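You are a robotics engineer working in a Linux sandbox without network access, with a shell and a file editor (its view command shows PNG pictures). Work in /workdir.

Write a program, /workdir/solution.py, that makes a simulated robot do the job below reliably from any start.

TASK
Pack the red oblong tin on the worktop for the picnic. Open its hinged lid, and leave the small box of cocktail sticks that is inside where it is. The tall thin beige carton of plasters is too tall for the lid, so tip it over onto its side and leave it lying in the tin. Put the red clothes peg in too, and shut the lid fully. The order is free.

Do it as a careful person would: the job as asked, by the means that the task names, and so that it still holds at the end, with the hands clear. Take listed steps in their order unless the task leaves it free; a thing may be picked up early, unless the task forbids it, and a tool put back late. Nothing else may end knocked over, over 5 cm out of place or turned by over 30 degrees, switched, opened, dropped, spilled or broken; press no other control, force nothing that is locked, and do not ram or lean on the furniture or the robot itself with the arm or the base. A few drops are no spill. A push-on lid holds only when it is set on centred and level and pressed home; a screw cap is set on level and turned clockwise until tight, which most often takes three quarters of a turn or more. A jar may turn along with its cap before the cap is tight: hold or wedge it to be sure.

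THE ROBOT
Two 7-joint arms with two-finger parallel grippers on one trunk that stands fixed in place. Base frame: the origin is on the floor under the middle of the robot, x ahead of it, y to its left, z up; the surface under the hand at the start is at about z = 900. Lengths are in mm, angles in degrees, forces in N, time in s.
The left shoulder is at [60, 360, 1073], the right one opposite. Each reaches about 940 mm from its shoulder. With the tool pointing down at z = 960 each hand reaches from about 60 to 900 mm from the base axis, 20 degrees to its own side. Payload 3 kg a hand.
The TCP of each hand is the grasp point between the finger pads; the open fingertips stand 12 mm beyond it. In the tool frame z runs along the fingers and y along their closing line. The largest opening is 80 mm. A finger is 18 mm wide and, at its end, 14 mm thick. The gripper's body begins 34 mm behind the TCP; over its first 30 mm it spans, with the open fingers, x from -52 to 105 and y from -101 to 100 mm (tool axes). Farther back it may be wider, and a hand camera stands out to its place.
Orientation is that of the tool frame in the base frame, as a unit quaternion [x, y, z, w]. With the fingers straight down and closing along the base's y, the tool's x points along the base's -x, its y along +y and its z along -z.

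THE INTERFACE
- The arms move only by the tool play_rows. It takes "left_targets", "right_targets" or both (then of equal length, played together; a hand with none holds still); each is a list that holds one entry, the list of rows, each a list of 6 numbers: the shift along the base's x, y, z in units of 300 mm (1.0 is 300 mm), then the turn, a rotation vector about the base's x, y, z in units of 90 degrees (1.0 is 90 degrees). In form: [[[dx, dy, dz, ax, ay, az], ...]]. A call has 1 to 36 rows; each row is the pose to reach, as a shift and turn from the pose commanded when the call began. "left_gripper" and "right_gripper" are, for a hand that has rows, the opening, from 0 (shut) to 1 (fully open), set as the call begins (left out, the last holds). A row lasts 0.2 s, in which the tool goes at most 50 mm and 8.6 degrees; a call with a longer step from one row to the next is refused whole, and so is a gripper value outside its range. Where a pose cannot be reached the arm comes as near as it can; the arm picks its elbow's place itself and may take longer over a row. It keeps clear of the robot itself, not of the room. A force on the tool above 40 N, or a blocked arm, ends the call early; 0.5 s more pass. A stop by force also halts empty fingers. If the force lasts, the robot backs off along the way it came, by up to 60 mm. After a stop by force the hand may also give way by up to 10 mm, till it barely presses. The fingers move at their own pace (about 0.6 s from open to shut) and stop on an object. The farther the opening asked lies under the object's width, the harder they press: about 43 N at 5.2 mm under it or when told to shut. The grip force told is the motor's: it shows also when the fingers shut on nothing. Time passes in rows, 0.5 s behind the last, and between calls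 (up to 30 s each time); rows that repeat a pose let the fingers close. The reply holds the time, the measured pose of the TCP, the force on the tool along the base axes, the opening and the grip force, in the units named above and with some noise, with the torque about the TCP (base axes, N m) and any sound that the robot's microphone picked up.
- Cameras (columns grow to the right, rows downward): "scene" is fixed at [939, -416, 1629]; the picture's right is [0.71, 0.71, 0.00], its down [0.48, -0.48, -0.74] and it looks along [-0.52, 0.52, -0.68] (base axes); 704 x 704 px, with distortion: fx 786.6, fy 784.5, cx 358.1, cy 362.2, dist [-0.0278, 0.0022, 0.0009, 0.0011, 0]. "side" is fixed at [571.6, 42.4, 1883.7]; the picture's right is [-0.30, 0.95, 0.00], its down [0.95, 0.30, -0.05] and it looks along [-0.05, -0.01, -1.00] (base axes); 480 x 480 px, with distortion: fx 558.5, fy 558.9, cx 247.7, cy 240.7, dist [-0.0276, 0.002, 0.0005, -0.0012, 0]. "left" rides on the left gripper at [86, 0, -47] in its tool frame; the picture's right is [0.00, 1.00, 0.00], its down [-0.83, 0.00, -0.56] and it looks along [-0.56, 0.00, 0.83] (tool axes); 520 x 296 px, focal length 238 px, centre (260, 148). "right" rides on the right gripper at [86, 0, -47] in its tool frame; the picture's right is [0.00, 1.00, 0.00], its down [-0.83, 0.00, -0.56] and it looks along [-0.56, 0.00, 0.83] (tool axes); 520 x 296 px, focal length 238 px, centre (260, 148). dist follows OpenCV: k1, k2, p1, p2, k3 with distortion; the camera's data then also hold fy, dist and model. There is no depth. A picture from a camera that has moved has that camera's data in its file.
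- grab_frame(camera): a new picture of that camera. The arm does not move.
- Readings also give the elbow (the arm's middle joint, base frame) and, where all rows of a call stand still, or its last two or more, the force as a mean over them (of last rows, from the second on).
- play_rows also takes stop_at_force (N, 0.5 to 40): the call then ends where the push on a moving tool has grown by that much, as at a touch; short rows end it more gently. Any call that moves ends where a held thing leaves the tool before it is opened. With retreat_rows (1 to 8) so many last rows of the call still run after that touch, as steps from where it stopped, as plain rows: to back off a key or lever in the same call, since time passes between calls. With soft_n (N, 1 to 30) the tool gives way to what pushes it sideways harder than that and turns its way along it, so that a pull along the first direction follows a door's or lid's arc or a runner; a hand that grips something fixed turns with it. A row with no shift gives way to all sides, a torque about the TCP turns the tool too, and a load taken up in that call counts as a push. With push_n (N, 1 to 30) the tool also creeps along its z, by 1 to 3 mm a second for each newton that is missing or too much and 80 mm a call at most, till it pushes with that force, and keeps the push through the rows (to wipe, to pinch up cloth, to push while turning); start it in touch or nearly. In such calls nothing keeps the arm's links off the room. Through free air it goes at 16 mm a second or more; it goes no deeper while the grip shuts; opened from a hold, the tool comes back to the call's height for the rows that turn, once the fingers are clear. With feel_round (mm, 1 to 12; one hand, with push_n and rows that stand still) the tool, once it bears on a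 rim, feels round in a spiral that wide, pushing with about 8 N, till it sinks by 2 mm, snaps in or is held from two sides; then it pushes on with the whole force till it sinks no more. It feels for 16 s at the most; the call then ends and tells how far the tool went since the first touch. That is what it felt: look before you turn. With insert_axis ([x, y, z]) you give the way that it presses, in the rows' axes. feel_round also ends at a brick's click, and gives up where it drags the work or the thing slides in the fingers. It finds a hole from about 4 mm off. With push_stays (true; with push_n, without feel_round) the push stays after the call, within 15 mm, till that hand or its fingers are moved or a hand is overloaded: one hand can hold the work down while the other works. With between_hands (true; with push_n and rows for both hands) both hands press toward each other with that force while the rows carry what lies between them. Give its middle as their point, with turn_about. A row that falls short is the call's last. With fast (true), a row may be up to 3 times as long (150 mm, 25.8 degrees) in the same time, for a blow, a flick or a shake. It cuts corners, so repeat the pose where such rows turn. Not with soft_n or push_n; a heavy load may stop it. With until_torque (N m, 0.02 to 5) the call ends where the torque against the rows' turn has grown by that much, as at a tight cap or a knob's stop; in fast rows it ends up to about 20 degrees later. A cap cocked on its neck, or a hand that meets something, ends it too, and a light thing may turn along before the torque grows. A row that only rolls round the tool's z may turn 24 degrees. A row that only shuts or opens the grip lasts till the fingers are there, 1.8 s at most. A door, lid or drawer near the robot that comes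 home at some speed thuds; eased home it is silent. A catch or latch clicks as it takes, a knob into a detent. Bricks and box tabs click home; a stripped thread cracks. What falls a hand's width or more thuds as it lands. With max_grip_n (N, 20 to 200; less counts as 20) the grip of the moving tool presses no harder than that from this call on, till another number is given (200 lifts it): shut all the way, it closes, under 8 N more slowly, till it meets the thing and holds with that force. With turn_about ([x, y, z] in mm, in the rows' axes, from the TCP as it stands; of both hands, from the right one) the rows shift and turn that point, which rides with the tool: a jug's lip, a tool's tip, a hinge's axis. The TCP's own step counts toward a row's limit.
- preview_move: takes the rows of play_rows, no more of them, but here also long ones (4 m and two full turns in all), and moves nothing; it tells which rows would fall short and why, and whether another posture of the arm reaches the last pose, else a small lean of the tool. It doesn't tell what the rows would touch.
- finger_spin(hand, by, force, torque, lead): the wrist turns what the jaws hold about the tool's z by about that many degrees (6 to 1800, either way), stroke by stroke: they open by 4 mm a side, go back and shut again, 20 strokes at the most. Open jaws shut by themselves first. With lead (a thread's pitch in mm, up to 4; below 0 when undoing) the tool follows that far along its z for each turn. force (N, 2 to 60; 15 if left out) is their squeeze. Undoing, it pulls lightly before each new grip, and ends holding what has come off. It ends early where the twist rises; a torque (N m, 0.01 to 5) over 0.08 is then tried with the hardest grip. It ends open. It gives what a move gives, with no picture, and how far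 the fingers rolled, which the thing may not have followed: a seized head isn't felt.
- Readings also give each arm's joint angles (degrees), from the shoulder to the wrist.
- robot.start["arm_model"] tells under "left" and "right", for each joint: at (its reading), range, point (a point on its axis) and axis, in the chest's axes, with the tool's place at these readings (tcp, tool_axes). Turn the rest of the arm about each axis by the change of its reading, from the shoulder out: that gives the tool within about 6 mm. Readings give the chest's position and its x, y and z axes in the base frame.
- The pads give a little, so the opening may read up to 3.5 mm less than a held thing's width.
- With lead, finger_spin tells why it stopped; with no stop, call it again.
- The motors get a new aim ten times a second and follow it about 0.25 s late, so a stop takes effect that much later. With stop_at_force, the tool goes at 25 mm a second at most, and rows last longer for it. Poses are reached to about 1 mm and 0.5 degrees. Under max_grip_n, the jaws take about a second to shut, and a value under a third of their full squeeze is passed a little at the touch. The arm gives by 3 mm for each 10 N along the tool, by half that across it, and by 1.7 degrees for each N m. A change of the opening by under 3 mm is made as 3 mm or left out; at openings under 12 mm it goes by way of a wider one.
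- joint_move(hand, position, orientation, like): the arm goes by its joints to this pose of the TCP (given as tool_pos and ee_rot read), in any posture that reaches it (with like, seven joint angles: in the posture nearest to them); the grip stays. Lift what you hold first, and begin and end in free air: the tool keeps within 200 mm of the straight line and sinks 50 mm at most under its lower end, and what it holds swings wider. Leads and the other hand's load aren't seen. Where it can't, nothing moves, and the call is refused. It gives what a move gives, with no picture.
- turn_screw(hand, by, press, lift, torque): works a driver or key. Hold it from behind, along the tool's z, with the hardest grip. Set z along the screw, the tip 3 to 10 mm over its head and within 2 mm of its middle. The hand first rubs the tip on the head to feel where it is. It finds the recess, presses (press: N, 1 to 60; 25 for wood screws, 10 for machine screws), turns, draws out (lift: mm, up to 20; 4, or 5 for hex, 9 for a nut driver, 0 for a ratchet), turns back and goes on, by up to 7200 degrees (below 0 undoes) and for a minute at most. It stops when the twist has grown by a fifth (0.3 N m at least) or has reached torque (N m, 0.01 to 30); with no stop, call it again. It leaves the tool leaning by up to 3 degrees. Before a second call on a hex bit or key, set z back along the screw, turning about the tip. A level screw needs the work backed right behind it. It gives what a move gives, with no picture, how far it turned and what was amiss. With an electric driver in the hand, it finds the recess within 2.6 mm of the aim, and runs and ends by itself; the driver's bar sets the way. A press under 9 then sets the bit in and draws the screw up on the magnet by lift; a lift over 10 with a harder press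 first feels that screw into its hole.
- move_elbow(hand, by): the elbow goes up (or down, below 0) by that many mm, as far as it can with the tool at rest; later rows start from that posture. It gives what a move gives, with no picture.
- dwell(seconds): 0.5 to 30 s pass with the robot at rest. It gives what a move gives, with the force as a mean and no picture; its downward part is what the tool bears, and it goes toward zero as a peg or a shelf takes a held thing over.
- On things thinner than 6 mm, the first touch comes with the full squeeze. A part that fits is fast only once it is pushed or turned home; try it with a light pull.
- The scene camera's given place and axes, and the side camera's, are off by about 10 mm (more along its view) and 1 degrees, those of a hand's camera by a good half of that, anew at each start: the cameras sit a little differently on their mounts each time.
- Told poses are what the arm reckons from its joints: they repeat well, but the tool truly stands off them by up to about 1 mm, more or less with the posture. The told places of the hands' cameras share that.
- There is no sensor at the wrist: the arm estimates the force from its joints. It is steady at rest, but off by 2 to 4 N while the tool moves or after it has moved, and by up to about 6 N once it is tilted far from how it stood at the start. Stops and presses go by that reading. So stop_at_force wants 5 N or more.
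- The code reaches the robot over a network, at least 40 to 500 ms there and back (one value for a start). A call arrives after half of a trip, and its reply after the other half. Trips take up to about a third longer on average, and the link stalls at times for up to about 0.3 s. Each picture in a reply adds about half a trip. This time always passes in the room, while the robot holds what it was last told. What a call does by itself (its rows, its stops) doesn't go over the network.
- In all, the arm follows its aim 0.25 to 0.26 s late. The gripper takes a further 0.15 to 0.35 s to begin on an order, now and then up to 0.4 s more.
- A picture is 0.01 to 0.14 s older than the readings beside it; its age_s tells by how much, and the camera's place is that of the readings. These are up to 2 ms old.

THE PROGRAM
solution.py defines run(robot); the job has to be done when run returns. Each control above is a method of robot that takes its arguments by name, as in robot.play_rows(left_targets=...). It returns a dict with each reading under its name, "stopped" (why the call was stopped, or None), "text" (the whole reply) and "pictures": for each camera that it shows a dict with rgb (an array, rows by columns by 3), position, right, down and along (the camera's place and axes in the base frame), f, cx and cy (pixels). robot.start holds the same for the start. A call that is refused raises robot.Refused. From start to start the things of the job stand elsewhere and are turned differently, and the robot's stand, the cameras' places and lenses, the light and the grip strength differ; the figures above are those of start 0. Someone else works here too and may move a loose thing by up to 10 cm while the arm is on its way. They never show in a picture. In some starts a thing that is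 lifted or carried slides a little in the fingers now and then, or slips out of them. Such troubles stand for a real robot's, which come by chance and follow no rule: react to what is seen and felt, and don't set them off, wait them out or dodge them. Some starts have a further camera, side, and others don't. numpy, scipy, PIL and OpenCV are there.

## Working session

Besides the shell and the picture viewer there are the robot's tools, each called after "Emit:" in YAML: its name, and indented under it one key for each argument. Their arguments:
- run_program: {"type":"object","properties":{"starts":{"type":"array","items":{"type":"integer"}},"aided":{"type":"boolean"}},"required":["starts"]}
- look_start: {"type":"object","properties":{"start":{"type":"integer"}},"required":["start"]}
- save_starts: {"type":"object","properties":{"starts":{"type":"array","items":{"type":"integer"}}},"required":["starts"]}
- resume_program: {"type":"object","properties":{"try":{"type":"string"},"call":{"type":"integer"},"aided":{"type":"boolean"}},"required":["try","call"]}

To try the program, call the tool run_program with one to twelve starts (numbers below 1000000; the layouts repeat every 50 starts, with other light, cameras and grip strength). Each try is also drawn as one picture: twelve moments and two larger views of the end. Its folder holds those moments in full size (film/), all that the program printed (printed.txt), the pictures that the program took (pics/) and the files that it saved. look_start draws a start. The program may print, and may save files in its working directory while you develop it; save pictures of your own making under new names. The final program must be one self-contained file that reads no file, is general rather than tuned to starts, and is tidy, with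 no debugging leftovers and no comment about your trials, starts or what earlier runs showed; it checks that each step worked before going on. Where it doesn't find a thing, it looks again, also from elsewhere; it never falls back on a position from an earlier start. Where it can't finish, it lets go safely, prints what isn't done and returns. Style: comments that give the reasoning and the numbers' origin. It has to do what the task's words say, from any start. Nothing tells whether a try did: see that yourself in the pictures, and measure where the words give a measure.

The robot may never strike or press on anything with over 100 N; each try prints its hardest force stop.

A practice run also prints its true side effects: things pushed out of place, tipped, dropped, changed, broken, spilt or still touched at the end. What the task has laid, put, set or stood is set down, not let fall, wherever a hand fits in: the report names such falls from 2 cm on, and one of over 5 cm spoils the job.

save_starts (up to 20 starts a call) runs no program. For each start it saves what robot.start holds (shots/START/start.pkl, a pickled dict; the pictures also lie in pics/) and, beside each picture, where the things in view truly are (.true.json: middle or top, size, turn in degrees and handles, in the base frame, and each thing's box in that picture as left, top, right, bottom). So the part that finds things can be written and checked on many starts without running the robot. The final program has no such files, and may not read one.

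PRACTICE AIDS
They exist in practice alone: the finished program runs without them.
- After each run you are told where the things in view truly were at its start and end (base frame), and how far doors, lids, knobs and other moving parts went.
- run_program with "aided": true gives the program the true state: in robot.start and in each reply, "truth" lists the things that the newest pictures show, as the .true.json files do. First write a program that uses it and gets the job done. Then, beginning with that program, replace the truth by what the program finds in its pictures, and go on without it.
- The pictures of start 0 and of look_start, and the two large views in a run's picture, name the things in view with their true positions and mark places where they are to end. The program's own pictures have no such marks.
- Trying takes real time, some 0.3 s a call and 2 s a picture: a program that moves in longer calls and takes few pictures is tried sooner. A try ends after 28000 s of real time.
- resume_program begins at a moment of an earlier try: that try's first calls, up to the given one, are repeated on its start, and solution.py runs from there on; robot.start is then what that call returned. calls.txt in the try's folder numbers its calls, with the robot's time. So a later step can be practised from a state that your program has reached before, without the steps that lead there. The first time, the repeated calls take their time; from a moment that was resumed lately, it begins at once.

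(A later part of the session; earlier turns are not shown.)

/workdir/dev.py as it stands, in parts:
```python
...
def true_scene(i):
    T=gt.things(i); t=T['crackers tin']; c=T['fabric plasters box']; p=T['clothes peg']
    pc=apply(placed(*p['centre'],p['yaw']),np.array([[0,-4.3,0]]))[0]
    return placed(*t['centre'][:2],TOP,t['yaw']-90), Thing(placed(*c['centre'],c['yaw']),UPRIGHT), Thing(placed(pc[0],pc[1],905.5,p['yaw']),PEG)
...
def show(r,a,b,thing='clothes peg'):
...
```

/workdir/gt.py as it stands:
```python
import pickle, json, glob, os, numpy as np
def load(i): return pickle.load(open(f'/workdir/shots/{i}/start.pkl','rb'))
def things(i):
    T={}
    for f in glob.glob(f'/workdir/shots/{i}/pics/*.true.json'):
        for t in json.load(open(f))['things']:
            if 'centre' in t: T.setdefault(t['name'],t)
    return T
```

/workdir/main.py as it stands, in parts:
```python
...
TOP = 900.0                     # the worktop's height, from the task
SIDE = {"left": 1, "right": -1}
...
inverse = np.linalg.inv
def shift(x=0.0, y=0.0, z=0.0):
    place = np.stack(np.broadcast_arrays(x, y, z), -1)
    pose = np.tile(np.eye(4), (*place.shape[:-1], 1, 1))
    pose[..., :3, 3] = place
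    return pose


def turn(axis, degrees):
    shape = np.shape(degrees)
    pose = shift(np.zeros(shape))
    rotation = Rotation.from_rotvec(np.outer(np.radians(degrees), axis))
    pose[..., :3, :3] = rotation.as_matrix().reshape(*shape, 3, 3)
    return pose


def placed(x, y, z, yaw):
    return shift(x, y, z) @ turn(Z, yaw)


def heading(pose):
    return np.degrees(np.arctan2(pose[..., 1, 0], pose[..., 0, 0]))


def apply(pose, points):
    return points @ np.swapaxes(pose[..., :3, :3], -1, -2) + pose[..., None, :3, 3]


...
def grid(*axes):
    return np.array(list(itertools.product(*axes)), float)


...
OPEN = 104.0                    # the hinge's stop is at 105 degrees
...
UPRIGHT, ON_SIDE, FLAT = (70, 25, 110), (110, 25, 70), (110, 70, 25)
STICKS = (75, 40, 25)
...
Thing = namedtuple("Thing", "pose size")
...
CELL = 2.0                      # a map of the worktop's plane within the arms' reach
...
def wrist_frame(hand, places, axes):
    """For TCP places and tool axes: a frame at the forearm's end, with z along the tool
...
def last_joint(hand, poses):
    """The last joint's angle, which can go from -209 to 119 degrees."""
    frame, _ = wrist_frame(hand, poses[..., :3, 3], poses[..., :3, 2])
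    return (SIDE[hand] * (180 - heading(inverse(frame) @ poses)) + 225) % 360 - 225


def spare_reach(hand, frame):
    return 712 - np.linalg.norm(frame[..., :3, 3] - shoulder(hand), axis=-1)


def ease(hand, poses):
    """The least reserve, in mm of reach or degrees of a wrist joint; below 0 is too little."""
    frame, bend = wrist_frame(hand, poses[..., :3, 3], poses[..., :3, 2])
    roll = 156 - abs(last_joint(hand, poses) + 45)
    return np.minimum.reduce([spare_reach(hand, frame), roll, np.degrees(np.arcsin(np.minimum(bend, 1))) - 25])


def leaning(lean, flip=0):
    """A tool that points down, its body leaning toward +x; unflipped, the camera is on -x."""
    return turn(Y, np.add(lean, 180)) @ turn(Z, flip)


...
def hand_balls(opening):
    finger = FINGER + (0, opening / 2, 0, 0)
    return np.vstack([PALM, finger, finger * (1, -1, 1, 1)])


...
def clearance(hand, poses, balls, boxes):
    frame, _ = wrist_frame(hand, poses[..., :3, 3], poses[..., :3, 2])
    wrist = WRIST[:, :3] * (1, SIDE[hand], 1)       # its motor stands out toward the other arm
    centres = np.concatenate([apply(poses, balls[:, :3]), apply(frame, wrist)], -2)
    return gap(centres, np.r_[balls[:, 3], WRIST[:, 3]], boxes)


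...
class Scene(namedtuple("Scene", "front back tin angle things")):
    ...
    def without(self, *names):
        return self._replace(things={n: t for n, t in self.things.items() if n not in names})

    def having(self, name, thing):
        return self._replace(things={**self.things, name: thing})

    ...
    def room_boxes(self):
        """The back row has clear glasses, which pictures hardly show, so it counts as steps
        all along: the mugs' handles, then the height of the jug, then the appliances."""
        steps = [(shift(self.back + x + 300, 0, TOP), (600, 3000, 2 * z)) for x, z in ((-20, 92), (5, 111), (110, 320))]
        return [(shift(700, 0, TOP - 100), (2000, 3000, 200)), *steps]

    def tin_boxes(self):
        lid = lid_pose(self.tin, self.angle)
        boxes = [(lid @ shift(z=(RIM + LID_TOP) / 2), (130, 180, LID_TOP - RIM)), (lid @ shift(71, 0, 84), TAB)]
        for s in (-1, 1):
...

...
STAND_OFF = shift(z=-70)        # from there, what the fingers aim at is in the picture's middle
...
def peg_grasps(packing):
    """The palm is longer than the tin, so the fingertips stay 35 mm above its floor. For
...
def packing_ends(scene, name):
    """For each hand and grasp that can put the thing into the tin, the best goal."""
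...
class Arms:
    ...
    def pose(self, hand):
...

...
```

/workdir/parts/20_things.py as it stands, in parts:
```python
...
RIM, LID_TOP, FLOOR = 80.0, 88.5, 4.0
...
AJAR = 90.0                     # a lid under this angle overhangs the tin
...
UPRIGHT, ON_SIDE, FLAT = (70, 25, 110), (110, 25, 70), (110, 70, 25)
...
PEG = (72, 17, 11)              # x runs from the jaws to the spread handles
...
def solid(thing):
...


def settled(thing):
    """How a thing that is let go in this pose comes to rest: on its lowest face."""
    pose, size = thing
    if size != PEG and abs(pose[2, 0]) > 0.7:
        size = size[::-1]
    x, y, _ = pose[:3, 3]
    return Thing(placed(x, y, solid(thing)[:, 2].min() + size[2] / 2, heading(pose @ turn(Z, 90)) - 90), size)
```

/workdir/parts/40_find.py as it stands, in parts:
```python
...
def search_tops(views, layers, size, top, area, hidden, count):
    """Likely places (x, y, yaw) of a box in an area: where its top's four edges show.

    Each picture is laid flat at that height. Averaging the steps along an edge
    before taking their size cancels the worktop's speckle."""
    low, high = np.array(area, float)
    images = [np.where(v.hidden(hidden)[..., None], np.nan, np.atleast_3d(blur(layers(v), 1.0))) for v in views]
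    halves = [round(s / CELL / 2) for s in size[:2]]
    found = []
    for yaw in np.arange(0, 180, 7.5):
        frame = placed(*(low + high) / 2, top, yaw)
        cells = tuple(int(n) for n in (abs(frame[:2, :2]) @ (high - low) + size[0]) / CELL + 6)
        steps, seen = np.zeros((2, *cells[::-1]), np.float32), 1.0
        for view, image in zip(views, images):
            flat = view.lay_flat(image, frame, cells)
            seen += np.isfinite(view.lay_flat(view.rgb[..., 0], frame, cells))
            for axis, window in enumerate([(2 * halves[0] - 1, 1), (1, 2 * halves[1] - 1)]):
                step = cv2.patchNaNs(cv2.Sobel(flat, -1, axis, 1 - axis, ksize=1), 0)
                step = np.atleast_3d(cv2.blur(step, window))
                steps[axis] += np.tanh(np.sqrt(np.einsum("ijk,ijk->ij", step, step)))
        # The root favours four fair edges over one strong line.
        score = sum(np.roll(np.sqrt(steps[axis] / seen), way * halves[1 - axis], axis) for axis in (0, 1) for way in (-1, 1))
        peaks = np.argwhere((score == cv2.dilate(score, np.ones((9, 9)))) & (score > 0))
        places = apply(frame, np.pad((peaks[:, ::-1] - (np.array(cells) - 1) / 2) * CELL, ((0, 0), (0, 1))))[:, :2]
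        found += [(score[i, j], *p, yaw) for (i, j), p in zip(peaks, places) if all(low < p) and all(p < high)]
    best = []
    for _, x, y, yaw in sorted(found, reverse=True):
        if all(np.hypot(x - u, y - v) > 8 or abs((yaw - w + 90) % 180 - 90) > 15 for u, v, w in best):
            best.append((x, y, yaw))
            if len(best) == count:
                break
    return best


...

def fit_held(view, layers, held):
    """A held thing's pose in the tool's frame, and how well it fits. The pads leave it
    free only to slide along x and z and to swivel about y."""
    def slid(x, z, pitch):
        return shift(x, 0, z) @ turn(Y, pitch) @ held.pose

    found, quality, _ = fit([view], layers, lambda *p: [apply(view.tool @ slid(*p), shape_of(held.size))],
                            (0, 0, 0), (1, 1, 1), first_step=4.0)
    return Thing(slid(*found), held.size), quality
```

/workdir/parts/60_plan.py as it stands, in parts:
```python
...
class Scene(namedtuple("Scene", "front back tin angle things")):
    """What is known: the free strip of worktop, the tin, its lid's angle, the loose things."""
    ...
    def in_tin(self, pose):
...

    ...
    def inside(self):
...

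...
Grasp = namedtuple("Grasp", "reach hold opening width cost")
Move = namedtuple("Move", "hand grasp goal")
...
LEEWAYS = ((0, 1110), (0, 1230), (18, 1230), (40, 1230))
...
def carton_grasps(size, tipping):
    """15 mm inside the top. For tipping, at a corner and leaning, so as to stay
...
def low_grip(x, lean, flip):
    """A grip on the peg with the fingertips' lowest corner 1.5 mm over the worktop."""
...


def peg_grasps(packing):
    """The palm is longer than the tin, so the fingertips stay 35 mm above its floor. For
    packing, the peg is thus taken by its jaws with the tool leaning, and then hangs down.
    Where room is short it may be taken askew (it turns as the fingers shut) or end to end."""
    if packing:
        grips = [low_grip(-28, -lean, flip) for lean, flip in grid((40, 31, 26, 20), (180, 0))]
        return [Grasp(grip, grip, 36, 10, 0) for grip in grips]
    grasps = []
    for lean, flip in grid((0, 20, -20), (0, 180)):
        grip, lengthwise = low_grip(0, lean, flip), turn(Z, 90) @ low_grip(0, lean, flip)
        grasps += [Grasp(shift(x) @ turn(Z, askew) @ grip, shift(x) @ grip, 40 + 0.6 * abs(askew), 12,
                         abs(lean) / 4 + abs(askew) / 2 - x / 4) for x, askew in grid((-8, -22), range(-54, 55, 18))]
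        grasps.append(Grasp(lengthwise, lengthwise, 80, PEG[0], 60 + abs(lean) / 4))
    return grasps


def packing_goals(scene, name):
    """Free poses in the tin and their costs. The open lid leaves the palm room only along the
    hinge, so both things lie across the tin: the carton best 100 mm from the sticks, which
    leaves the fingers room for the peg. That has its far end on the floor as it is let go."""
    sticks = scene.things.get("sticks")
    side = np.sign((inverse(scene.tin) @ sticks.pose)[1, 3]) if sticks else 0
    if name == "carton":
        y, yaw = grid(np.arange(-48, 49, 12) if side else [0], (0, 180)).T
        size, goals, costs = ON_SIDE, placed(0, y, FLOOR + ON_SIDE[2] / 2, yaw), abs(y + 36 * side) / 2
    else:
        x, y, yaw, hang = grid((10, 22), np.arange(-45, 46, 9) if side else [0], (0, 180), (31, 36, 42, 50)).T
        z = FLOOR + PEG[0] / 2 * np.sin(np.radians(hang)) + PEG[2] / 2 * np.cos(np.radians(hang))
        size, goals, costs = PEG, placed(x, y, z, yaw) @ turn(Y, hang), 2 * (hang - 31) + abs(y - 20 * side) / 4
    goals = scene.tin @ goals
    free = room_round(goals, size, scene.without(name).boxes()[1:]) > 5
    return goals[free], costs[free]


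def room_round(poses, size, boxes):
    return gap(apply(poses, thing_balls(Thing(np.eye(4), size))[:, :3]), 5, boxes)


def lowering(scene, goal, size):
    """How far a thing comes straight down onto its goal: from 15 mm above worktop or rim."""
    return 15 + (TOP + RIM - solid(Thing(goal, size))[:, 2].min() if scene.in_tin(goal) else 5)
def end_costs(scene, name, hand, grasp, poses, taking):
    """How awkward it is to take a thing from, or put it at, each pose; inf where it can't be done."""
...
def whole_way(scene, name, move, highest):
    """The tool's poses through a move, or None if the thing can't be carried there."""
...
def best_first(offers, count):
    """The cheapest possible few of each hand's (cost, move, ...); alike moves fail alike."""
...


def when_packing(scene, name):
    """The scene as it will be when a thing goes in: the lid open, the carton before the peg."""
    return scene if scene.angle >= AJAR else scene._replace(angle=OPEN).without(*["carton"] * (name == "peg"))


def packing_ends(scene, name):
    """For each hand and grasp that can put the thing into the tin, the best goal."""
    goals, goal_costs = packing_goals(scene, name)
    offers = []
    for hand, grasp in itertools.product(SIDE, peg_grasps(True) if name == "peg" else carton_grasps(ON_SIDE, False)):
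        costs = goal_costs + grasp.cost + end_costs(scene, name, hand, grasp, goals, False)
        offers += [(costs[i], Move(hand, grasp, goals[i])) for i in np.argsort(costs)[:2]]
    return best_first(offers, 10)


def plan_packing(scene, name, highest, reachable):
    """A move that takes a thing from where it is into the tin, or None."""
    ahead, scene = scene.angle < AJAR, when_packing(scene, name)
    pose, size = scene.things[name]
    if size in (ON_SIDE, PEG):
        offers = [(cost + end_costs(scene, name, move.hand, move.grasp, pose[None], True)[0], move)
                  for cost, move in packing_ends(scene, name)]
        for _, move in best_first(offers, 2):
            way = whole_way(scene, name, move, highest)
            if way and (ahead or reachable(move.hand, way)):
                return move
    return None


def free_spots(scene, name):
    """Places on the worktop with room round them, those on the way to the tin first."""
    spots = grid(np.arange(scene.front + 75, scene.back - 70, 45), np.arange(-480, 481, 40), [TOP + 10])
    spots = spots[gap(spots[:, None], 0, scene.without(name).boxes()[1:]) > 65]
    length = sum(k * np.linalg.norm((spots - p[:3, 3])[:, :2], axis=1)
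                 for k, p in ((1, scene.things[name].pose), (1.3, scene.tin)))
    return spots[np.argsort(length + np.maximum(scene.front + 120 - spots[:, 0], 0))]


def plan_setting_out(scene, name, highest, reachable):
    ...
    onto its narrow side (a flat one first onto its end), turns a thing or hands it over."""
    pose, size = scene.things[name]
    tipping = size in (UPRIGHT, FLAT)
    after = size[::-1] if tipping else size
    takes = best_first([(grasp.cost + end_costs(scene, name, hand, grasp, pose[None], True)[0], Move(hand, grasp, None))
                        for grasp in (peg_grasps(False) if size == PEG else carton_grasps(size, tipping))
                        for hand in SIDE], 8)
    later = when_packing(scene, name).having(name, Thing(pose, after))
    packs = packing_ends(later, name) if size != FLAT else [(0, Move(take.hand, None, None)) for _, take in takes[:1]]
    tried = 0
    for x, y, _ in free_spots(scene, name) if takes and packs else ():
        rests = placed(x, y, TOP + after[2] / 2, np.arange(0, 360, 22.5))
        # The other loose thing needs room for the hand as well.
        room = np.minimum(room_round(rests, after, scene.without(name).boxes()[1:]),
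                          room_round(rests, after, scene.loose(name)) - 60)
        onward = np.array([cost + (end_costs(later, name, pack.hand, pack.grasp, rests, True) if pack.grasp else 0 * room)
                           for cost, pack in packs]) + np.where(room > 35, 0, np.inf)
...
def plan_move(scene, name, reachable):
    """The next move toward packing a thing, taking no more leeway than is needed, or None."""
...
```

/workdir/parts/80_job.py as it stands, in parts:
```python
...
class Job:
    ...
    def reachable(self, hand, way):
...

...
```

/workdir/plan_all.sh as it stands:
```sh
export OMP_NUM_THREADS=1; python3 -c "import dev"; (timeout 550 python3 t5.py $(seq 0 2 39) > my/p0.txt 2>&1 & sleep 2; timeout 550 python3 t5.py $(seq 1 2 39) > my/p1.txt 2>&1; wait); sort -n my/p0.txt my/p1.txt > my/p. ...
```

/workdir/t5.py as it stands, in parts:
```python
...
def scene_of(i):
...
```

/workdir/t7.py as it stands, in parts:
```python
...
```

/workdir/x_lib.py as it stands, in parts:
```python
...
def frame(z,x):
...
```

View /workdir/start0/pics/000_scene.png

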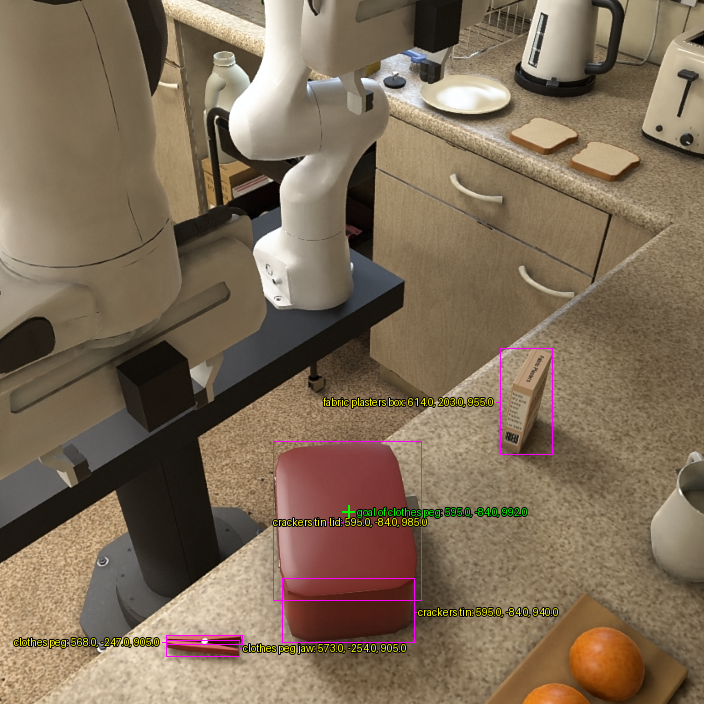

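```bash
cd /workdir && export OMP_NUM_THREADS=1; (timeout 250 python3 t7.py 3 peg 1; timeout 200 python3 t7.py 23 peg 1) > my/o1.txt 2>&1 & (sleep 2; timeout 200 python3 t7.py 38 peg 1;  timeout 200 python3 t7.py 6 peg -1) > my/o2.txt 2>&1; wait; cut -c1-260 my/o1.txt my/o2.txt; python3 - <<'E'
from dev import *
import gt
for i in (3,23,38,6):
    tin,c,p=true_scene(i); print(i,tin[:2,3],heading(tin),'peg',p.pose[:2,3],heading(p.pose),'d',pickle.load(open('my/d.pkl','rb'))[i])
E
```

```text
  takes [('l', 14), ('l', 21), ('l', 21)] packs [('r', 14), ('r', 14), ('r', 27), ('r', 27)] 52
-- 3
  takes [] packs [] 54
0 False {}
  takes [] packs [] 72
18 False {}
  takes [] packs [] 72
40 False {}
  takes [('l', 0), ('l', 0), ('l', 0), ('l', 5), ('l', 5), ('l', 5), ('l', 5), ('l', 5), ('r', 14), ('r', 24)] packs [('r', 18), ('r', 18), ('r', 22), ('r', 22), ('r', 22), ('r', 22), ('r', 26), ('r', 26), ('r', 27), ('r', 27)] 48
-- 23
  takes [('r', 15), ('r', 20), ('r', 24), ('r', 25), ('r', 29), ('r', 33), ('r', 42), ('r', 58)] packs [] 53
0 False {}
  takes [('r', 6), ('r', 11), ('r', 15), ('r', 20), ('r', 22), ('r', 24), ('r', 27), ('r', 29)] packs [] 71
18 False {}
  takes [('r', 2), ('r', 6), ('r', 10), ('r', 11), ('r', 15), ('r', 15), ('r', 15), ('r', 16)] packs [] 71
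40 False {}
  takes [('r', 0), ('l', 5), ('r', 5), ('l', 9), ('l', 10), ('l', 10), ('r', 10), ('l', 11), ('l', 11), ('r', 12), ('l', 20), ('l', 20), ('r', 34), ('r', 34)] packs [('r', 4), ('r', 4), ('l', 5), ('l', 5), ('l', 10), ('l', 10), ('r', 18), ('r', 18), ('l', 21),
-- 38
  takes [('r', 67)] packs [] 52
0 False {}
  takes [('r', 67)] packs [] 69
18 False {}
  takes [('r', 29), ('r', 31), ('r', 35), ('r', 42), ('r', 56), ('r', 56), ('r', 67), ('r', 67)] packs [] 69
40 False {}
  takes [('l', 5), ('l', 5), ('l', 7), ('l', 10), ('l', 10), ('l', 14), ('l', 20), ('l', 20)] packs [('l', 14), ('l', 14), ('l', 26), ('l', 26), ('l', 29), ('l', 29), ('l', 30), ('l', 30), ('l', 31), ('l', 31)] 46
-- 6
  takes [('r', 2), ('r', 6), ('r', 11), ('r', 11), ('r', 14), ('r', 14), ('r', 20), ('r', 20), ('l', 23), ('l', 23), ('l', 27), ('l', 27), ('l', 30), ('l', 30), ('l', 31), ('l', 31)] packs [] 56
0 False {}
  takes [('r', 2), ('r', 6), ('r', 11), ('r', 11), ('r', 11), ('r', 11), ('r', 14), ('r', 14), ('l', 23), ('l', 23), ('l', 27), ('l', 27), ('l', 30), ('l', 30), ('l', 31), ('l', 31)] packs [] 75
18 False {}
  takes [('r', 2), ('r', 6), ('r', 11), ('r', 11), ('r', 11), ('r', 11), ('r', 14), ('r', 14), ('l', 23), ('l', 23), ('l', 27), ('l', 27), ('l', 30), ('l', 30), ('l', 31), ('l', 31)] packs [] 75
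40 False {}
3 [ 698. -178.] 66.99999999999999 peg [ 781.87 -330.81] -106.0 d 50
23 [673. 104.] -55.0 peg [ 719.88 -253.2 ] 42.0 d 0
38 [689.  12.] 19.0 peg [ 777.04 -166.04] 45.00000000000001 d 50
6 [707. 175.] -84.0 peg [ 708.32 -149.04] -157.0 d 50
```

```bash
cd /workdir && cat > t9.py <<'E'
from t5 import *
for i,sd in ((3,1),(23,1),(38,1),(6,-1),(24,1),(10,1),(30,1),(39,1)):
    sc=scene_of(i); sc=sc._replace(angle=OPEN,back=sc.back).having('sticks',Thing(sc.tin@shift(0,63*sd,16.5),STICKS))
    sc=sc.having('carton',Thing(sc.things['carton'].pose,ON_SIDE))
    m=packing_ends(sc,'carton')[0][1]; sc=sc.having('carton',Thing(m.goal,ON_SIDE))
    print('--',i,'tin',sc.tin[:2,3],heading(sc.tin),'back',sc.back,'carton y',(inverse(sc.tin)@m.goal)[1,3].round())
    S=sc.without('peg'); out=[]
    for hand,flip,yaw,tilt in itertools.product(SIDE,(0,180),[0],(-30,-20,-10,0,10,20,30)):
        # tool over the tin, lowest such that the palm clears the rim
        best=None
        for x,y in grid((-10,0,10,20,30),np.arange(-45,46,9)):
            T=sc.tin@shift(x,y,np.arange(40,70,2.))@leaning(tilt,flip)
            c=clearance(hand,T[:,None],hand_balls(22),S.tin_boxes()+list(S.things.values()))[:,0]
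            if (c>2).any():
                k=np.argmax(c>2); t=T[k]
                e=ease(hand,np.array([t,shift(z=80)@t,t@STAND_OFF])).min(); r=clearance(hand,t[None],hand_balls(22),S.room_boxes()[1:])
                key=(min(e,0)+min(r,0)-k/10)
                if best is None or key>best[0]: best=(key,x,y,40+2*k,round(e),round(float(r)))
        if best and best[0]>-25: out.append('%s f%d t%d x%d y%d z%d e%d r%d'%(hand[0],flip,tilt,*best[1:]))
    print('; '.join(out))
E
OMP_NUM_THREADS=1 python3 t9.py
```

```text
-- 3 tin [ 698. -178.] 66.99999999999999 back 850 carton y -12.0
l f0 t10 x30 y45 z62 e6 r60; l f0 t20 x30 y45 z58 e14 r57; l f0 t30 x30 y45 z64 e20 r54; l f180 t-10 x30 y45 z54 e-15 r66; l f180 t0 x30 y45 z50 e-2 r62; l f180 t10 x0 y45 z54 e0 r71; l f180 t20 x-10 y45 z58 e8 r72; l f180 t30 x-10 y45 z64 e16 r70; r f0 t10 x30 y45 z62 e39 r60; r f0 t20 x30 y45 z58 e49 r57; r f0 t30 x30 y45 z64 e21 r54; r f180 t-20 x10 y45 z66 e-2 r79; r f180 t-10 x0 y45 z60 e-12 r78; r f180 t0 x-10 y45 z50 e-20 r78; r f180 t10 x30 y45 z54 e-21 r59; r f180 t20 x30 y45 z58 e-18 r57; r f180 t30 x30 y45 z64 e-17 r54
-- 23 tin [673. 104.] -55.0 back 800 carton y -36.0
l f0 t10 x30 y18 z62 e36 r0; l f0 t20 x20 y18 z62 e2 r-5; l f180 t0 x30 y9 z68 e-11 r9; l f180 t10 x30 y9 z68 e-8 r6; l f180 t20 x-10 y18 z58 e-8 r-3; l f180 t30 x-10 y18 z62 e-13 r-6; r f0 t10 x30 y9 z68 e-1 r6; r f0 t20 x20 y18 z62 e-8 r-5; r f0 t30 x20 y18 z68 e-12 r-4; r f180 t-10 x30 y9 z68 e-1 r12; r f180 t0 x30 y9 z68 e-1 r9; r f180 t10 x-10 y9 z68 e0 r15; r f180 t20 x-10 y18 z58 e-5 r-3; r f180 t30 x-10 y18 z62 e-6 r-6
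-- 38 tin [689.  12.] 19.0 back 850 carton y -36.0
l f0 t10 x30 y18 z62 e16 r58; l f0 t20 x20 y45 z62 e4 r66; l f180 t-10 x0 y45 z68 e24 r71; l f180 t0 x30 y45 z52 e35 r21; l f180 t10 x-10 y18 z52 e44 r38; l f180 t20 x-10 y27 z56 e17 r36; l f180 t30 x-10 y45 z64 e-8 r40; r f180 t0 x30 y18 z50 e17 r12; r f180 t10 x-10 y18 z52 e7 r38
-- 6 tin [707. 175.] -84.0 back 850 carton y 12.0
l f0 t10 x30 y-45 z62 e35 r63; l f0 t20 x30 y-45 z58 e42 r61; l f0 t30 x30 y-45 z64 e51 r61; l f180 t-20 x20 y-45 z58 e16 r66; l f180 t-10 x0 y-45 z54 e7 r67; l f180 t0 x-10 y-45 z50 e-2 r67; l f180 t10 x-10 y-36 z66 e-10 r59; l f180 t20 x-10 y-36 z68 e-17 r58; l f180 t30 x-10 y-36 z68 e-21 r56; r f0 t10 x30 y-45 z62 e-9 r63; r f0 t20 x30 y-45 z58 e-2 r61; r f0 t30 x30 y-45 z64 e7 r61; r f180 t0 x30 y-45 z50 e-4 r63; r f180 t10 x10 y-45 z54 e5 r64; r f180 t20 x-10 y-45 z58 e14 r65; r f180 t30 x-10 y-45 z64 e30 r65
-- 24 tin [703.  33.] 22.0 back 850 carton y -24.0
l f0 t10 x30 y36 z62 e27 r48; l f0 t20 x20 y45 z62 e4 r53; l f180 t-10 x0 y36 z68 e25 r59; l f180 t0 x30 y45 z52 e35 r13; l f180 t10 x-10 y36 z54 e43 r34; l f180 t20 x-10 y36 z58 e21 r28; l f180 t30 x-10 y45 z64 e-8 r30; r f180 t0 x20 y36 z54 e0 r19; r f180 t10 x-10 y36 z54 e-19 r34
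-- 10 tin [682. -53.] 15.000000000000002 back 800 carton y 24.0
l f180 t0 x-10 y-45 z68 e2 r13; l f180 t10 x-10 y-27 z64 e-14 r-9; r f0 t10 x30 y-45 z62 e12 r3; r f180 t0 x-10 y-45 z68 e29 r13; r f180 t10 x-10 y-27 z64 e29 r-9
-- 30 tin [668. -67.] -10.999999999999998 back 800 carton y -36.0
l f0 t10 x30 y45 z62 e-22 r16; l f180 t0 x-10 y18 z66 e39 r20; l f180 t10 x-10 y9 z68 e1 r4; r f0 t10 x30 y18 z62 e27 r20; r f0 t20 x20 y18 z62 e-5 r21; r f180 t0 x10 y45 z64 e37 r7; r f180 t10 x-10 y9 z68 e44 r4; r f180 t20 x-10 y18 z58 e20 r-9
-- 39 tin [ 637. -119.] 82.0 back 800 carton y -36.0
l f0 t10 x30 y18 z62 e-3 r55; l f0 t20 x30 y27 z56 e6 r61; l f0 t30 x30 y18 z64 e17 r52; l f180 t-20 x20 y27 z56 e9 r68; l f180 t-10 x0 y18 z52 e19 r60; l f180 t0 x-10 y18 z50 e40 r60; l f180 t10 x-10 y18 z52 e32 r59; l f180 t20 x-10 y27 z56 e25 r67; l f180 t30 x-10 y18 z62 e23 r57; r f0 t10 x30 y18 z62 e35 r55; r f0 t20 x30 y27 z56 e42 r61; r f0 t30 x30 y18 z64 e53 r52; r f180 t-20 x30 y27 z56 e8 r67; r f180 t-10 x0 y18 z60 e-1 r61; r f180 t0 x-10 y18 z50 e-10 r60; r f180 t10 x-10 y9 z68 e-18 r53; r f180 t20 x30 y45 z58 e-23 r79; r f180 t30 x30 y45 z64 e-20 r79/workdir/t9.py:18: DeprecationWarning: Conversion of an array with ndim > 0 to a scalar is deprecated, and will error in future. Ensure you extract a single element from your array before performing this operation. (Deprecated NumPy 1.25.)
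  if best is None or key>best[0]: best=(key,x,y,40+2*k,round(e),round(float(r)))
```

```bash
cd /workdir && cat > t10.py <<'E'
from t5 import *
i=3; sc=scene_of(i); sc=sc._replace(back=sc.back+40); p=sc.things['peg'].pose
for hand in ['right']:
  for g in peg_grasps(False):
    T=p@g.reach
    ways=np.array([T,shift(z=20)@T,T@STAND_OFF]); B=hand_balls(g.opening)
    fr,bend=wrist_frame(hand,ways[:,:3,3],ways[:,:3,2])
    r=(spare_reach(hand,fr).min(),last_joint(hand,T),np.degrees(np.arcsin(bend.min())),clearance(hand,ways[:,None],B,sc.room_boxes()[1:]).min(),clearance(hand,ways[:,None],B,sc.tin_boxes()).min())
    if min(r[0],r[3],r[4])>-22: print('head %.0f axis'%heading(T),T[:3,2],'cost %.0f reach %.0f joint %.0f bend %.0f back %.0f tin %.0f'%(g.cost,*r))
E
OMP_NUM_THREADS=1 python3 t10.py
```

```text
head 56 axis [-0. -0. -1.] cost 11 reach 64 joint 127 bend 59 back -8 tin -10
head 74 axis [-0. -0. -1.] cost 2 reach 64 joint 109 bend 59 back -15 tin 10
head 92 axis [ 0. -0. -1.] cost 11 reach 64 joint 91 bend 59 back -17 tin -15
head 110 axis [ 0. -0. -1.] cost 20 reach 64 joint 73 bend 59 back -14 tin -19
head 128 axis [ 0. -0. -1.] cost 29 reach 64 joint 55 bend 59 back -5 tin -19
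head 74 axis [-0. -0. -1.] cost 6 reach 60 joint 110 bend 60 back -19 tin -4
head 92 axis [ 0. -0. -1.] cost 14 reach 60 joint 92 bend 60 back -21 tin -17
head 110 axis [ 0. -0. -1.] cost 24 reach 60 joint 74 bend 60 back -18 tin -19
head 128 axis [ 0. -0. -1.] cost 32 reach 60 joint 56 bend 60 back -9 tin -19
head 164 axis [ 0. -0. -1.] cost 60 reach 67 joint 18 bend 59 back 35 tin 7
head -124 axis [-0. -0. -1.] cost 11 reach 64 joint -53 bend 59 back -8 tin -10
head -106 axis [-0. -0. -1.] cost 2 reach 64 joint -71 bend 59 back -15 tin 10
head -88 axis [ 0. -0. -1.] cost 11 reach 64 joint -89 bend 59 back -17 tin 9
head -70 axis [ 0. -0. -1.] cost 20 reach 64 joint -107 bend 59 back -14 tin 4
head -52 axis [ 0. -0. -1.] cost 29 reach 64 joint -125 bend 59 back -5 tin 4
head -106 axis [-0. -0. -1.] cost 6 reach 60 joint -70 bend 60 back -19 tin -4
head -88 axis [ 0. -0. -1.] cost 14 reach 60 joint -88 bend 60 back -21 tin 7
head -70 axis [ 0. -0. -1.] cost 24 reach 60 joint -106 bend 60 back -18 tin -2
head -52 axis [ 0. -0. -1.] cost 32 reach 60 joint -124 bend 60 back -9 tin -4
head 38 axis [ 0.27  0.21 -0.94] cost 25 reach 125 joint 126 bend 36 back 12 tin -15
head 56 axis [ 0.19  0.28 -0.94] cost 16 reach 109 joint 106 bend 44 back 1 tin 8
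head 74 axis [ 0.09  0.33 -0.94] cost 7 reach 89 joint 89 bend 53 back -11 tin 18
head 92 axis [-0.01  0.34 -0.94] cost 16 reach 60 joint 74 bend 62 back -18 tin 0
head 110 axis [-0.12  0.32 -0.94] cost 25 reach 30 joint 60 bend 71 back -20 tin -8
head 128 axis [-0.21  0.27 -0.94] cost 34 reach 4 joint 46 bend 80 back -17 tin -8
head 56 axis [ 0.19  0.28 -0.94] cost 20 reach 105 joint 107 bend 44 back -2 tin -6
head 74 axis [ 0.09  0.33 -0.94] cost 10 reach 86 joint 90 bend 53 back -15 tin 17
head 92 axis [-0.01  0.34 -0.94] cost 20 reach 57 joint 75 bend 62 back -22 tin -1
head 128 axis [-0.21  0.27 -0.94] cost 38 reach 1 joint 47 bend 81 back -20 tin -8
head -142 axis [ 0.27  0.21 -0.94] cost 25 reach 125 joint -54 bend 36 back 21 tin -15
head -124 axis [ 0.19  0.28 -0.94] cost 16 reach 109 joint -74 bend 44 back 1 tin 8
head -106 axis [ 0.09  0.33 -0.94] cost 7 reach 89 joint -91 bend 53 back -11 tin 26
head -88 axis [-0.01  0.34 -0.94] cost 16 reach 60 joint -106 bend 62 back -18 tin 24
head -70 axis [-0.12  0.32 -0.94] cost 25 reach 30 joint -120 bend 71 back -20 tin 24
head -52 axis [-0.21  0.27 -0.94] cost 34 reach 4 joint -134 bend 80 back -17 tin 24
head -124 axis [ 0.19  0.28 -0.94] cost 20 reach 105 joint -73 bend 44 back -2 tin -6
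head -106 axis [ 0.09  0.33 -0.94] cost 10 reach 86 joint -90 bend 53 back -15 tin 17
head -88 axis [-0.01  0.34 -0.94] cost 20 reach 57 joint -105 bend 62 back -22 tin 16
head -52 axis [-0.21  0.27 -0.94] cost 38 reach 1 joint -133 bend 81 back -20 tin 16
head 74 axis [-0.09 -0.33 -0.94] cost 7 reach 27 joint 121 bend 72 back -21 tin -14
head 92 axis [ 0.01 -0.34 -0.94] cost 16 reach 57 joint 108 bend 63 back -16 tin -21
head 110 axis [ 0.12 -0.32 -0.94] cost 25 reach 86 joint 93 bend 54 back -9 tin -11
head 128 axis [ 0.21 -0.27 -0.94] cost 34 reach 107 joint 76 bend 45 back 5 tin -11
head 110 axis [ 0.12 -0.32 -0.94] cost 28 reach 80 joint 93 bend 55 back -13 tin -11
head 128 axis [ 0.21 -0.27 -0.94] cost 38 reach 101 joint 77 bend 46 back 1 tin -11
head 164 axis [ 0.33 -0.09 -0.94] cost 65 reach 138 joint 31 bend 31 back 54 tin -16
head -106 axis [-0.09 -0.33 -0.94] cost 7 reach 27 joint -59 bend 72 back -21 tin -14
head -88 axis [ 0.01 -0.34 -0.94] cost 16 reach 57 joint -72 bend 63 back -16 tin -7
head -70 axis [ 0.12 -0.32 -0.94] cost 25 reach 86 joint -87 bend 54 back -9 tin -18
head -52 axis [ 0.21 -0.27 -0.94] cost 34 reach 107 joint -104 bend 45 back 5 tin -18
head -88 axis [ 0.01 -0.34 -0.94] cost 20 reach 50 joint -72 bend 64 back -20 tin -14
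head -70 axis [ 0.12 -0.32 -0.94] cost 28 reach 80 joint -87 bend 55 back -13 tin -19
head -52 axis [ 0.21 -0.27 -0.94] cost 38 reach 101 joint -103 bend 46 back 1 tin -19
head -16 axis [ 0.33 -0.09 -0.94] cost 65 reach 138 joint -149 bend 31 back 3 tin -16
```

View /workdir/shots/3/pics/000_scene.png

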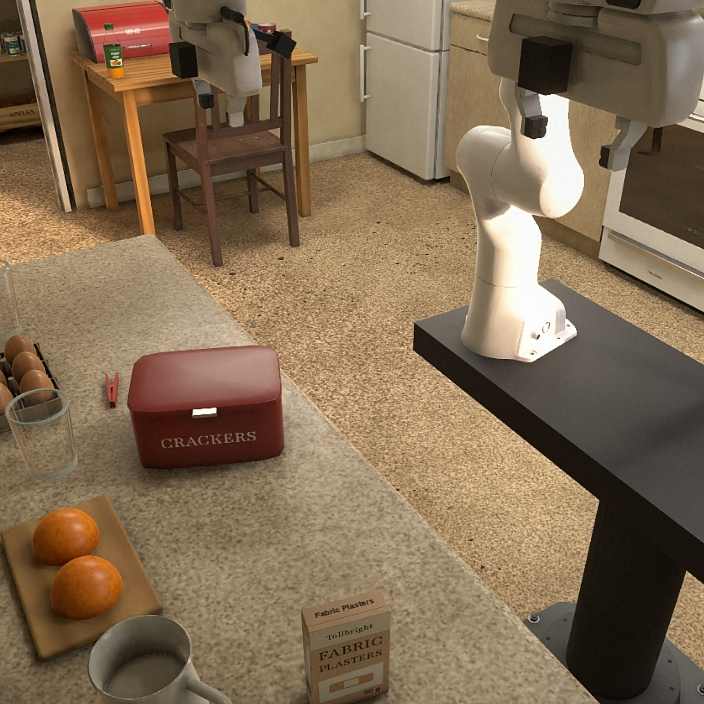

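```bash
cd /workdir && cp -r parts my/parts_009 && python3 - <<'E'
import re
def sub(f,a,b,n=1):
    s=open(f).read(); assert s.count(a)>=1,(f,a); open(f,'w').write(s.replace(a,b) if n==0 else s.replace(a,b,n))
def between(f,a,b,new):
    s=open(f).read(); i=s.index(a); j=s.index(b,i) if b else len(s); open(f,'w').write(s[:i]+new+s[j:])
T,F,P,J='parts/20_things.py','parts/40_find.py','parts/60_plan.py','parts/80_job.py'
between(T,'def settled',None,'''def settled(thing):
    """How a thing that is let go in this pose comes to rest: on its lowest face."""
    pose, size = thing
    yaw = heading(pose @ turn(Z, 90)) - 90
    if size != PEG and abs(pose[2, 0]) > 0.7:       # tipped about y
        size, yaw = (UPRIGHT, yaw + 90) if size == FLAT else (ON_SIDE, yaw)
    return Thing(placed(*pose[:2, 3], solid(thing)[:, 2].min() + size[2] / 2, yaw), size)


''')
sub(F,'''    """Likely places (x, y, yaw) of a box in an area: where its top's four edges show.
''','''    """Likely places (x, y, yaw) of a box in an area (pose, extent): where its top's four edges show.
''')
sub(F,'    low, high = np.array(area, float)\n','    middle, extent = area\n')
sub(F,'placed(*(low + high) / 2, top, yaw)','placed(*middle[:2, 3], top, yaw)')
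sub(F,'(abs(frame[:2, :2]) @ (high - low) + size[0])','(abs(frame[:2, :2].T @ middle[:2, :2]) @ extent + size[0])')
between(F,'        places = apply(frame, np.pad','    best = []','''        places = apply(frame, np.pad((peaks[:, ::-1] - (np.array(cells) - 1) / 2) * CELL, ((0, 0), (0, 1))))
        within = (2 * abs(apply(inverse(middle), places)[:, :2]) < extent).all(1)
        found += [(score[i, j], *p[:2], yaw) for (i, j), p in zip(peaks[within], places[within])]
''')
s=open(F).read(); i=s.index('def fit_held'); open('my/fit_held.txt','w').write(s[i:]); open(F,'w').write(s[:i])

between(P,'def peg_grasps','def room_round','''def peg_grasps(packing):
    """The palm is longer than the tin, so the fingertips stay 35 mm above its floor. For
    packing, the peg is thus taken by its jaws with the tool leaning, and then hangs down.
    Where room is short it may be taken askew (it turns as the fingers shut, but only near
    its middle; farther out it would shoot away) or end to end."""
    if packing:
        grips = [low_grip(-28, -lean, flip) for lean, flip in grid((40, 31, 26, 20), (180, 0))]
        return [Grasp(grip, grip, 36, 10, 0) for grip in grips]
    grasps = []
    for lean, flip in grid((0, 20, -20, 35, -35), (0, 180)):
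        grip, lengthwise = low_grip(0, lean, flip), turn(Z, 90) @ low_grip(0, lean, flip)
        grasps += [Grasp(shift(x) @ turn(Z, askew) @ grip, shift(x) @ grip, 40 + 0.6 * abs(askew), 12,
                         abs(lean) / 4 + abs(askew) / 2 - x / 4)
                   for x, askew in [(-22, 0), *grid([-6], range(-54, 55, 18))]]
        grasps.append(Grasp(lengthwise, lengthwise, 80, PEG[0], 60 + abs(lean) / 4))
    return grasps


def packing_goals(scene, name):
    """Free poses in the tin and their costs. The open lid leaves the palm room only along the
    hinge, so both things lie across the tin: the carton best far from the sticks, the peg
    between them. The peg is let go with its far end on the floor and its middle under 20 mm
    up; higher only where the hand fits in no deeper."""
    sticks = scene.things.get("sticks")
    side = np.sign((inverse(scene.tin) @ sticks.pose)[1, 3]) if sticks else 0
    taken = [scene.things[n] for n in scene.without(name).inside()]
    if name == "carton":
        y, yaw = grid(np.arange(-48, 49, 12) if side else [0], (0, 180)).T
        size, goals, costs = ON_SIDE, placed(0, y, FLOOR + ON_SIDE[2] / 2, yaw), abs(y + 30 * side) / 2
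    else:
        x, y, yaw, way = grid((8, 20), np.arange(-54, 55, 9) if side else [0], (0, 180), range(6)).T
        hang, above = np.array([(31, 0), (36, 0), (44, 0), (31, 12), (22, 20), (31, 22)])[way.astype(int)].T
        fall = above + PEG[0] / 2 * np.sin(np.radians(hang)) + PEG[2] / 2 * (np.cos(np.radians(hang)) - 1)
        size, goals = PEG, placed(x, y, FLOOR + PEG[2] / 2 + fall, yaw) @ turn(Y, hang)
        costs = 3 * (fall - fall.min()) + 30 * (fall > 20) + abs(y - 20 * side) / 4
        if side and "carton" not in scene.inside():         # keep the carton's place free
            ends = packing_ends(scene, "carton", True) or packing_ends(scene, "carton", False)
            taken += [Thing(move.goal, ON_SIDE) for _, move in ends[:1]]
    goals = scene.tin @ goals
    # Nothing is to end on top of something else.
    free = room_round(goals, size, scene.tin_boxes() + [(pose, (*s[:2], 300)) for pose, s in taken]) > 5
    return goals[free], costs[free]


''')
between(P,'def when_packing','def free_spots','''def when_packing(scene, name):
    """The scene as it will be when a thing goes in: the lid open, the peg before the carton."""
    return scene if scene.angle >= AJAR else scene._replace(angle=OPEN).without(*["peg"] * (name == "carton"))


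def packing_ends(scene, name, as_it_lies):
    """The best moves that end in the tin; if as_it_lies, only with grasps that the thing offers now."""
    pose, size = scene.things[name]
    if as_it_lies and size not in (ON_SIDE, PEG):
        return []
    goals, goal_costs = packing_goals(scene, name)
    offers = []
    for hand, grasp in itertools.product(SIDE, peg_grasps(True) if name == "peg" else carton_grasps(ON_SIDE, False)):
        cost = grasp.cost + (end_costs(scene, name, hand, grasp, pose[None], True)[0] if as_it_lies else 0)
        if cost < np.inf and len(goals):
            costs = cost + goal_costs + end_costs(scene, name, hand, grasp, goals, False)
            offers += [(costs[i], Move(hand, grasp, goals[i])) for i in np.argsort(costs)[:2]]
    return best_first(offers, 10)


def plan_packing(scene, name, highest, reachable):
    """A move that takes a thing from where it is into the tin, or None."""
    ahead, scene = scene.angle < AJAR, when_packing(scene, name)
    for _, move in best_first(packing_ends(scene, name, True), 2):
        way = whole_way(scene, name, move, highest)
        if way and (ahead or reachable(move.hand, way)):
            return move
    return None


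''')
sub(P,'packs = packing_ends(later, name) if','packs = packing_ends(later, name, False) if')
E
cat > t5.py <<'E'
from dev import *
def scene_of(i):
    tin,c,p=true_scene(i)
    d=pickle.load(open('my/d.pkl','rb'))[i]
    return Scene(510+d,800+d,tin,0.,{'carton':c,'peg':p})
ok=lambda h,w:True
def lev(sc,n,m):
    for k,(dp,hi) in enumerate(LEEWAYS):
        s2=sc._replace(back=sc.back+dp)
        if sc.in_tin(m.goal): s2=when_packing(s2,n)
        if end_costs(s2,n,m.hand,m.grasp,m.goal[None],False)[0]<np.inf and end_costs(s2,n,m.hand,m.grasp,sc.things[n].pose[None],True)[0]<np.inf and whole_way(s2,n,m,hi): return k
def desc(sc,n,m):
    k=lev(sc,n,m); k='' if k==0 else '!%s'%k
    if sc.in_tin(m.goal):
        y=(inverse(sc.tin)@m.goal)[1,3]
        return ('C%s%.0f'%(m.hand[0],m.grasp.cost) if n=='carton' else 'P%s%.0f'%(m.hand[0],m.goal[2,3]-909.5))+'@%.0f'%y+k
    return '%s%s%.0f'%(n[0],m.hand[0],m.grasp.cost)+k
def after(sc,n,m):
    t=settled(Thing(m.goal,sc.things[n].size))
    if sc.in_tin(t.pose): t.pose[2,3]=TOP+FLOOR+t.size[2]/2
    return sc.having(n,t)
def stage(sc):
    out=''
    for _ in range(5):
        for n in('carton','peg'):
            m=plan_move(sc,n,ok)
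            if m is None: out+=' %s-none'%n
            elif not sc.in_tin(m.goal):
                out+=' '+desc(sc,n,m); sc=after(sc,n,m); break
        else: break
    return sc,out
def pack(s2):
    out=''
    for _ in range(7):
        W=[n for n in ('peg','carton') if n not in s2.inside()]
        if not W: return out
        for n in W:
            m=plan_move(s2,n,ok)
            if m: out+=' '+desc(s2,n,m); s2=after(s2,n,m); break
        else: break
    return out+' FAILS'
def opened(sc,sd=1): return sc._replace(angle=OPEN).having('sticks',Thing(sc.tin@shift(0,63*sd,16.5),STICKS))
if __name__=='__main__':
  for i in map(int,sys.argv[1:]):
    sc=scene_of(i); t0=time.time(); out='%d (%.0f %.0f %.0f)'%(i,*sc.tin[:2,3],heading(sc.tin))
    sc,o=stage(sc); out+=o
    for sd in (1,-1)[:1+(i%4==2)]: out+=' |'+pack(opened(sc,sd))
    print(out,'%.0fs'%(time.time()-t0),flush=True)
E
sh plan_all.sh; cat my/p.txt
```

```text
0 (595 -84 52) cl0 pr10 | Pr18@27 Cl0@-36 5s
1 (703 23 -175) cl0 pr6 | Pl18@18 Cl0@-36 5s
2 (626 -14 -96) cl5 pr16 | Pr18@18 Cr0@-36 | Pr18@-18 Cr0@24 20s
3 (698 -178 67) cl10 pr60!2 pr6 | Pr30@18 Cr14@-12 12s
4 (566 -116 -164) cl0 | Pr18@18 Cl0@-36 7s
5 (590 23 -171) cl10 | Pr18@18 cl0 Cl0@-24 9s
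6 (707 175 -84) cl5 pr2 | Pl18@18 Cr14@-36 | Pl20@-18 Cl19@12 12s
7 (656 -20 77) cr0 pr28 | Pr30@18 Cl0@-36 6s
8 (628 70 -146) cl0 pr34!2 pr20 | Pr18@18 Cl0@-24 7s
9 (562 -197 -6) cl10 | Pr18@27 Cr5@-36 6s
10 (682 -53 15) cr10 pl10 | Pr33@-9 Cl0@24 | Pr30@0 Cl0@36 10s
11 (597 67 7) cl10 pr34 | Pr20@18 Cl9@-36 5s
12 (576 58 -176) cl0 | Pr18@18 Cl0@-24 4s
13 (593 -261 172) cl5 pr16 | Pr18@18 Cr0@-36 8s
14 (627 34 36) cl0 | Pr18@18 Cl0@-12 | Pr18@-18 Cl0@24 5s
15 (614 -118 -85) cr5 pr24 | Pr18@18 Cr0@-24 15s
16 (682 -39 -122) cr10 pr24 | Pr18@18 Cr0@-36 19s
17 (660 -53 -86) cr0 pr2 | Pr18@18 Cr0@-36 13s
18 (659 58 172) cl10 | Pr18@18 Cl0@-36 | Pr18@-18 Cl0@24 4s
19 (670 -54 -101) cl10 cr9 | Pr18@18 Cr0@-36 31s
20 (663 69 -18) cl5 | Pr18@-9 Cl5@-36 3s
21 (577 46 -173) cr10 | Pr18@18 Cl0@-24 5s
22 (653 -20 -122) cl5 pr34!2 | Pr18@18 Cl14@-24 | Pr18@-18 Cl14@24 9s
23 (673 104 -55) cl0 | Pr20@-9 Cr0@-36 5s
24 (703 33 22) cl5 | Pr18@9 Cl10@-24 2s
25 (651 38 127) cl10 | Pr18@18 Cl0@-36 4s
26 (566 9 -180) cl10 pr6 | pr6 Pr18@18 Cl0@-24 | Pr18@-18 Cl0@24 12s
27 (639 128 -88) cl0 pr2 | Pr18@9 Cr0@-36 13s
28 (605 62 145) cl5 pl6 | Pl18@18 Cl0@-36 8s
29 (621 44 -131) cr10 pl6 | Pl18@18 Cr0@-36 15s
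30 (668 -67 -11) cl0 pr37 | Pr23@18 Cl4@-36 | Pr20@-27 Cl10@36 7s
31 (565 -141 -91) cl10 pr10 | Pr18@18 Cr0@-24 6s
32 (629 -94 -161) cr5 | Pr20@18 Cl0@-36 4s
33 (603 -65 47) cl10 | Pr18@18 Cl0@-36 3s
34 (676 -96 -125) cl5 | Pr18@18 Cr0@-36 | Pr18@-18 Cr4@24 5s
35 (620 -89 -122) cl10 | Pr18@18 Cr9@-24!1 48s
36 (661 74 -2) cl5 pr6 | Pl20@18 Cl4@-36 5s
37 (594 -114 132) cr10 pr34 | Pl18@18 Cl0@-36 11s
38 (689 12 19) cr10 | Pr20@27 Cl5@0 | Pr20@-18 Cl0@24 7s
39 (637 -119 82) cl5 pr24!3 pr20 | Pl18@18 Cl5@-24 15s
```

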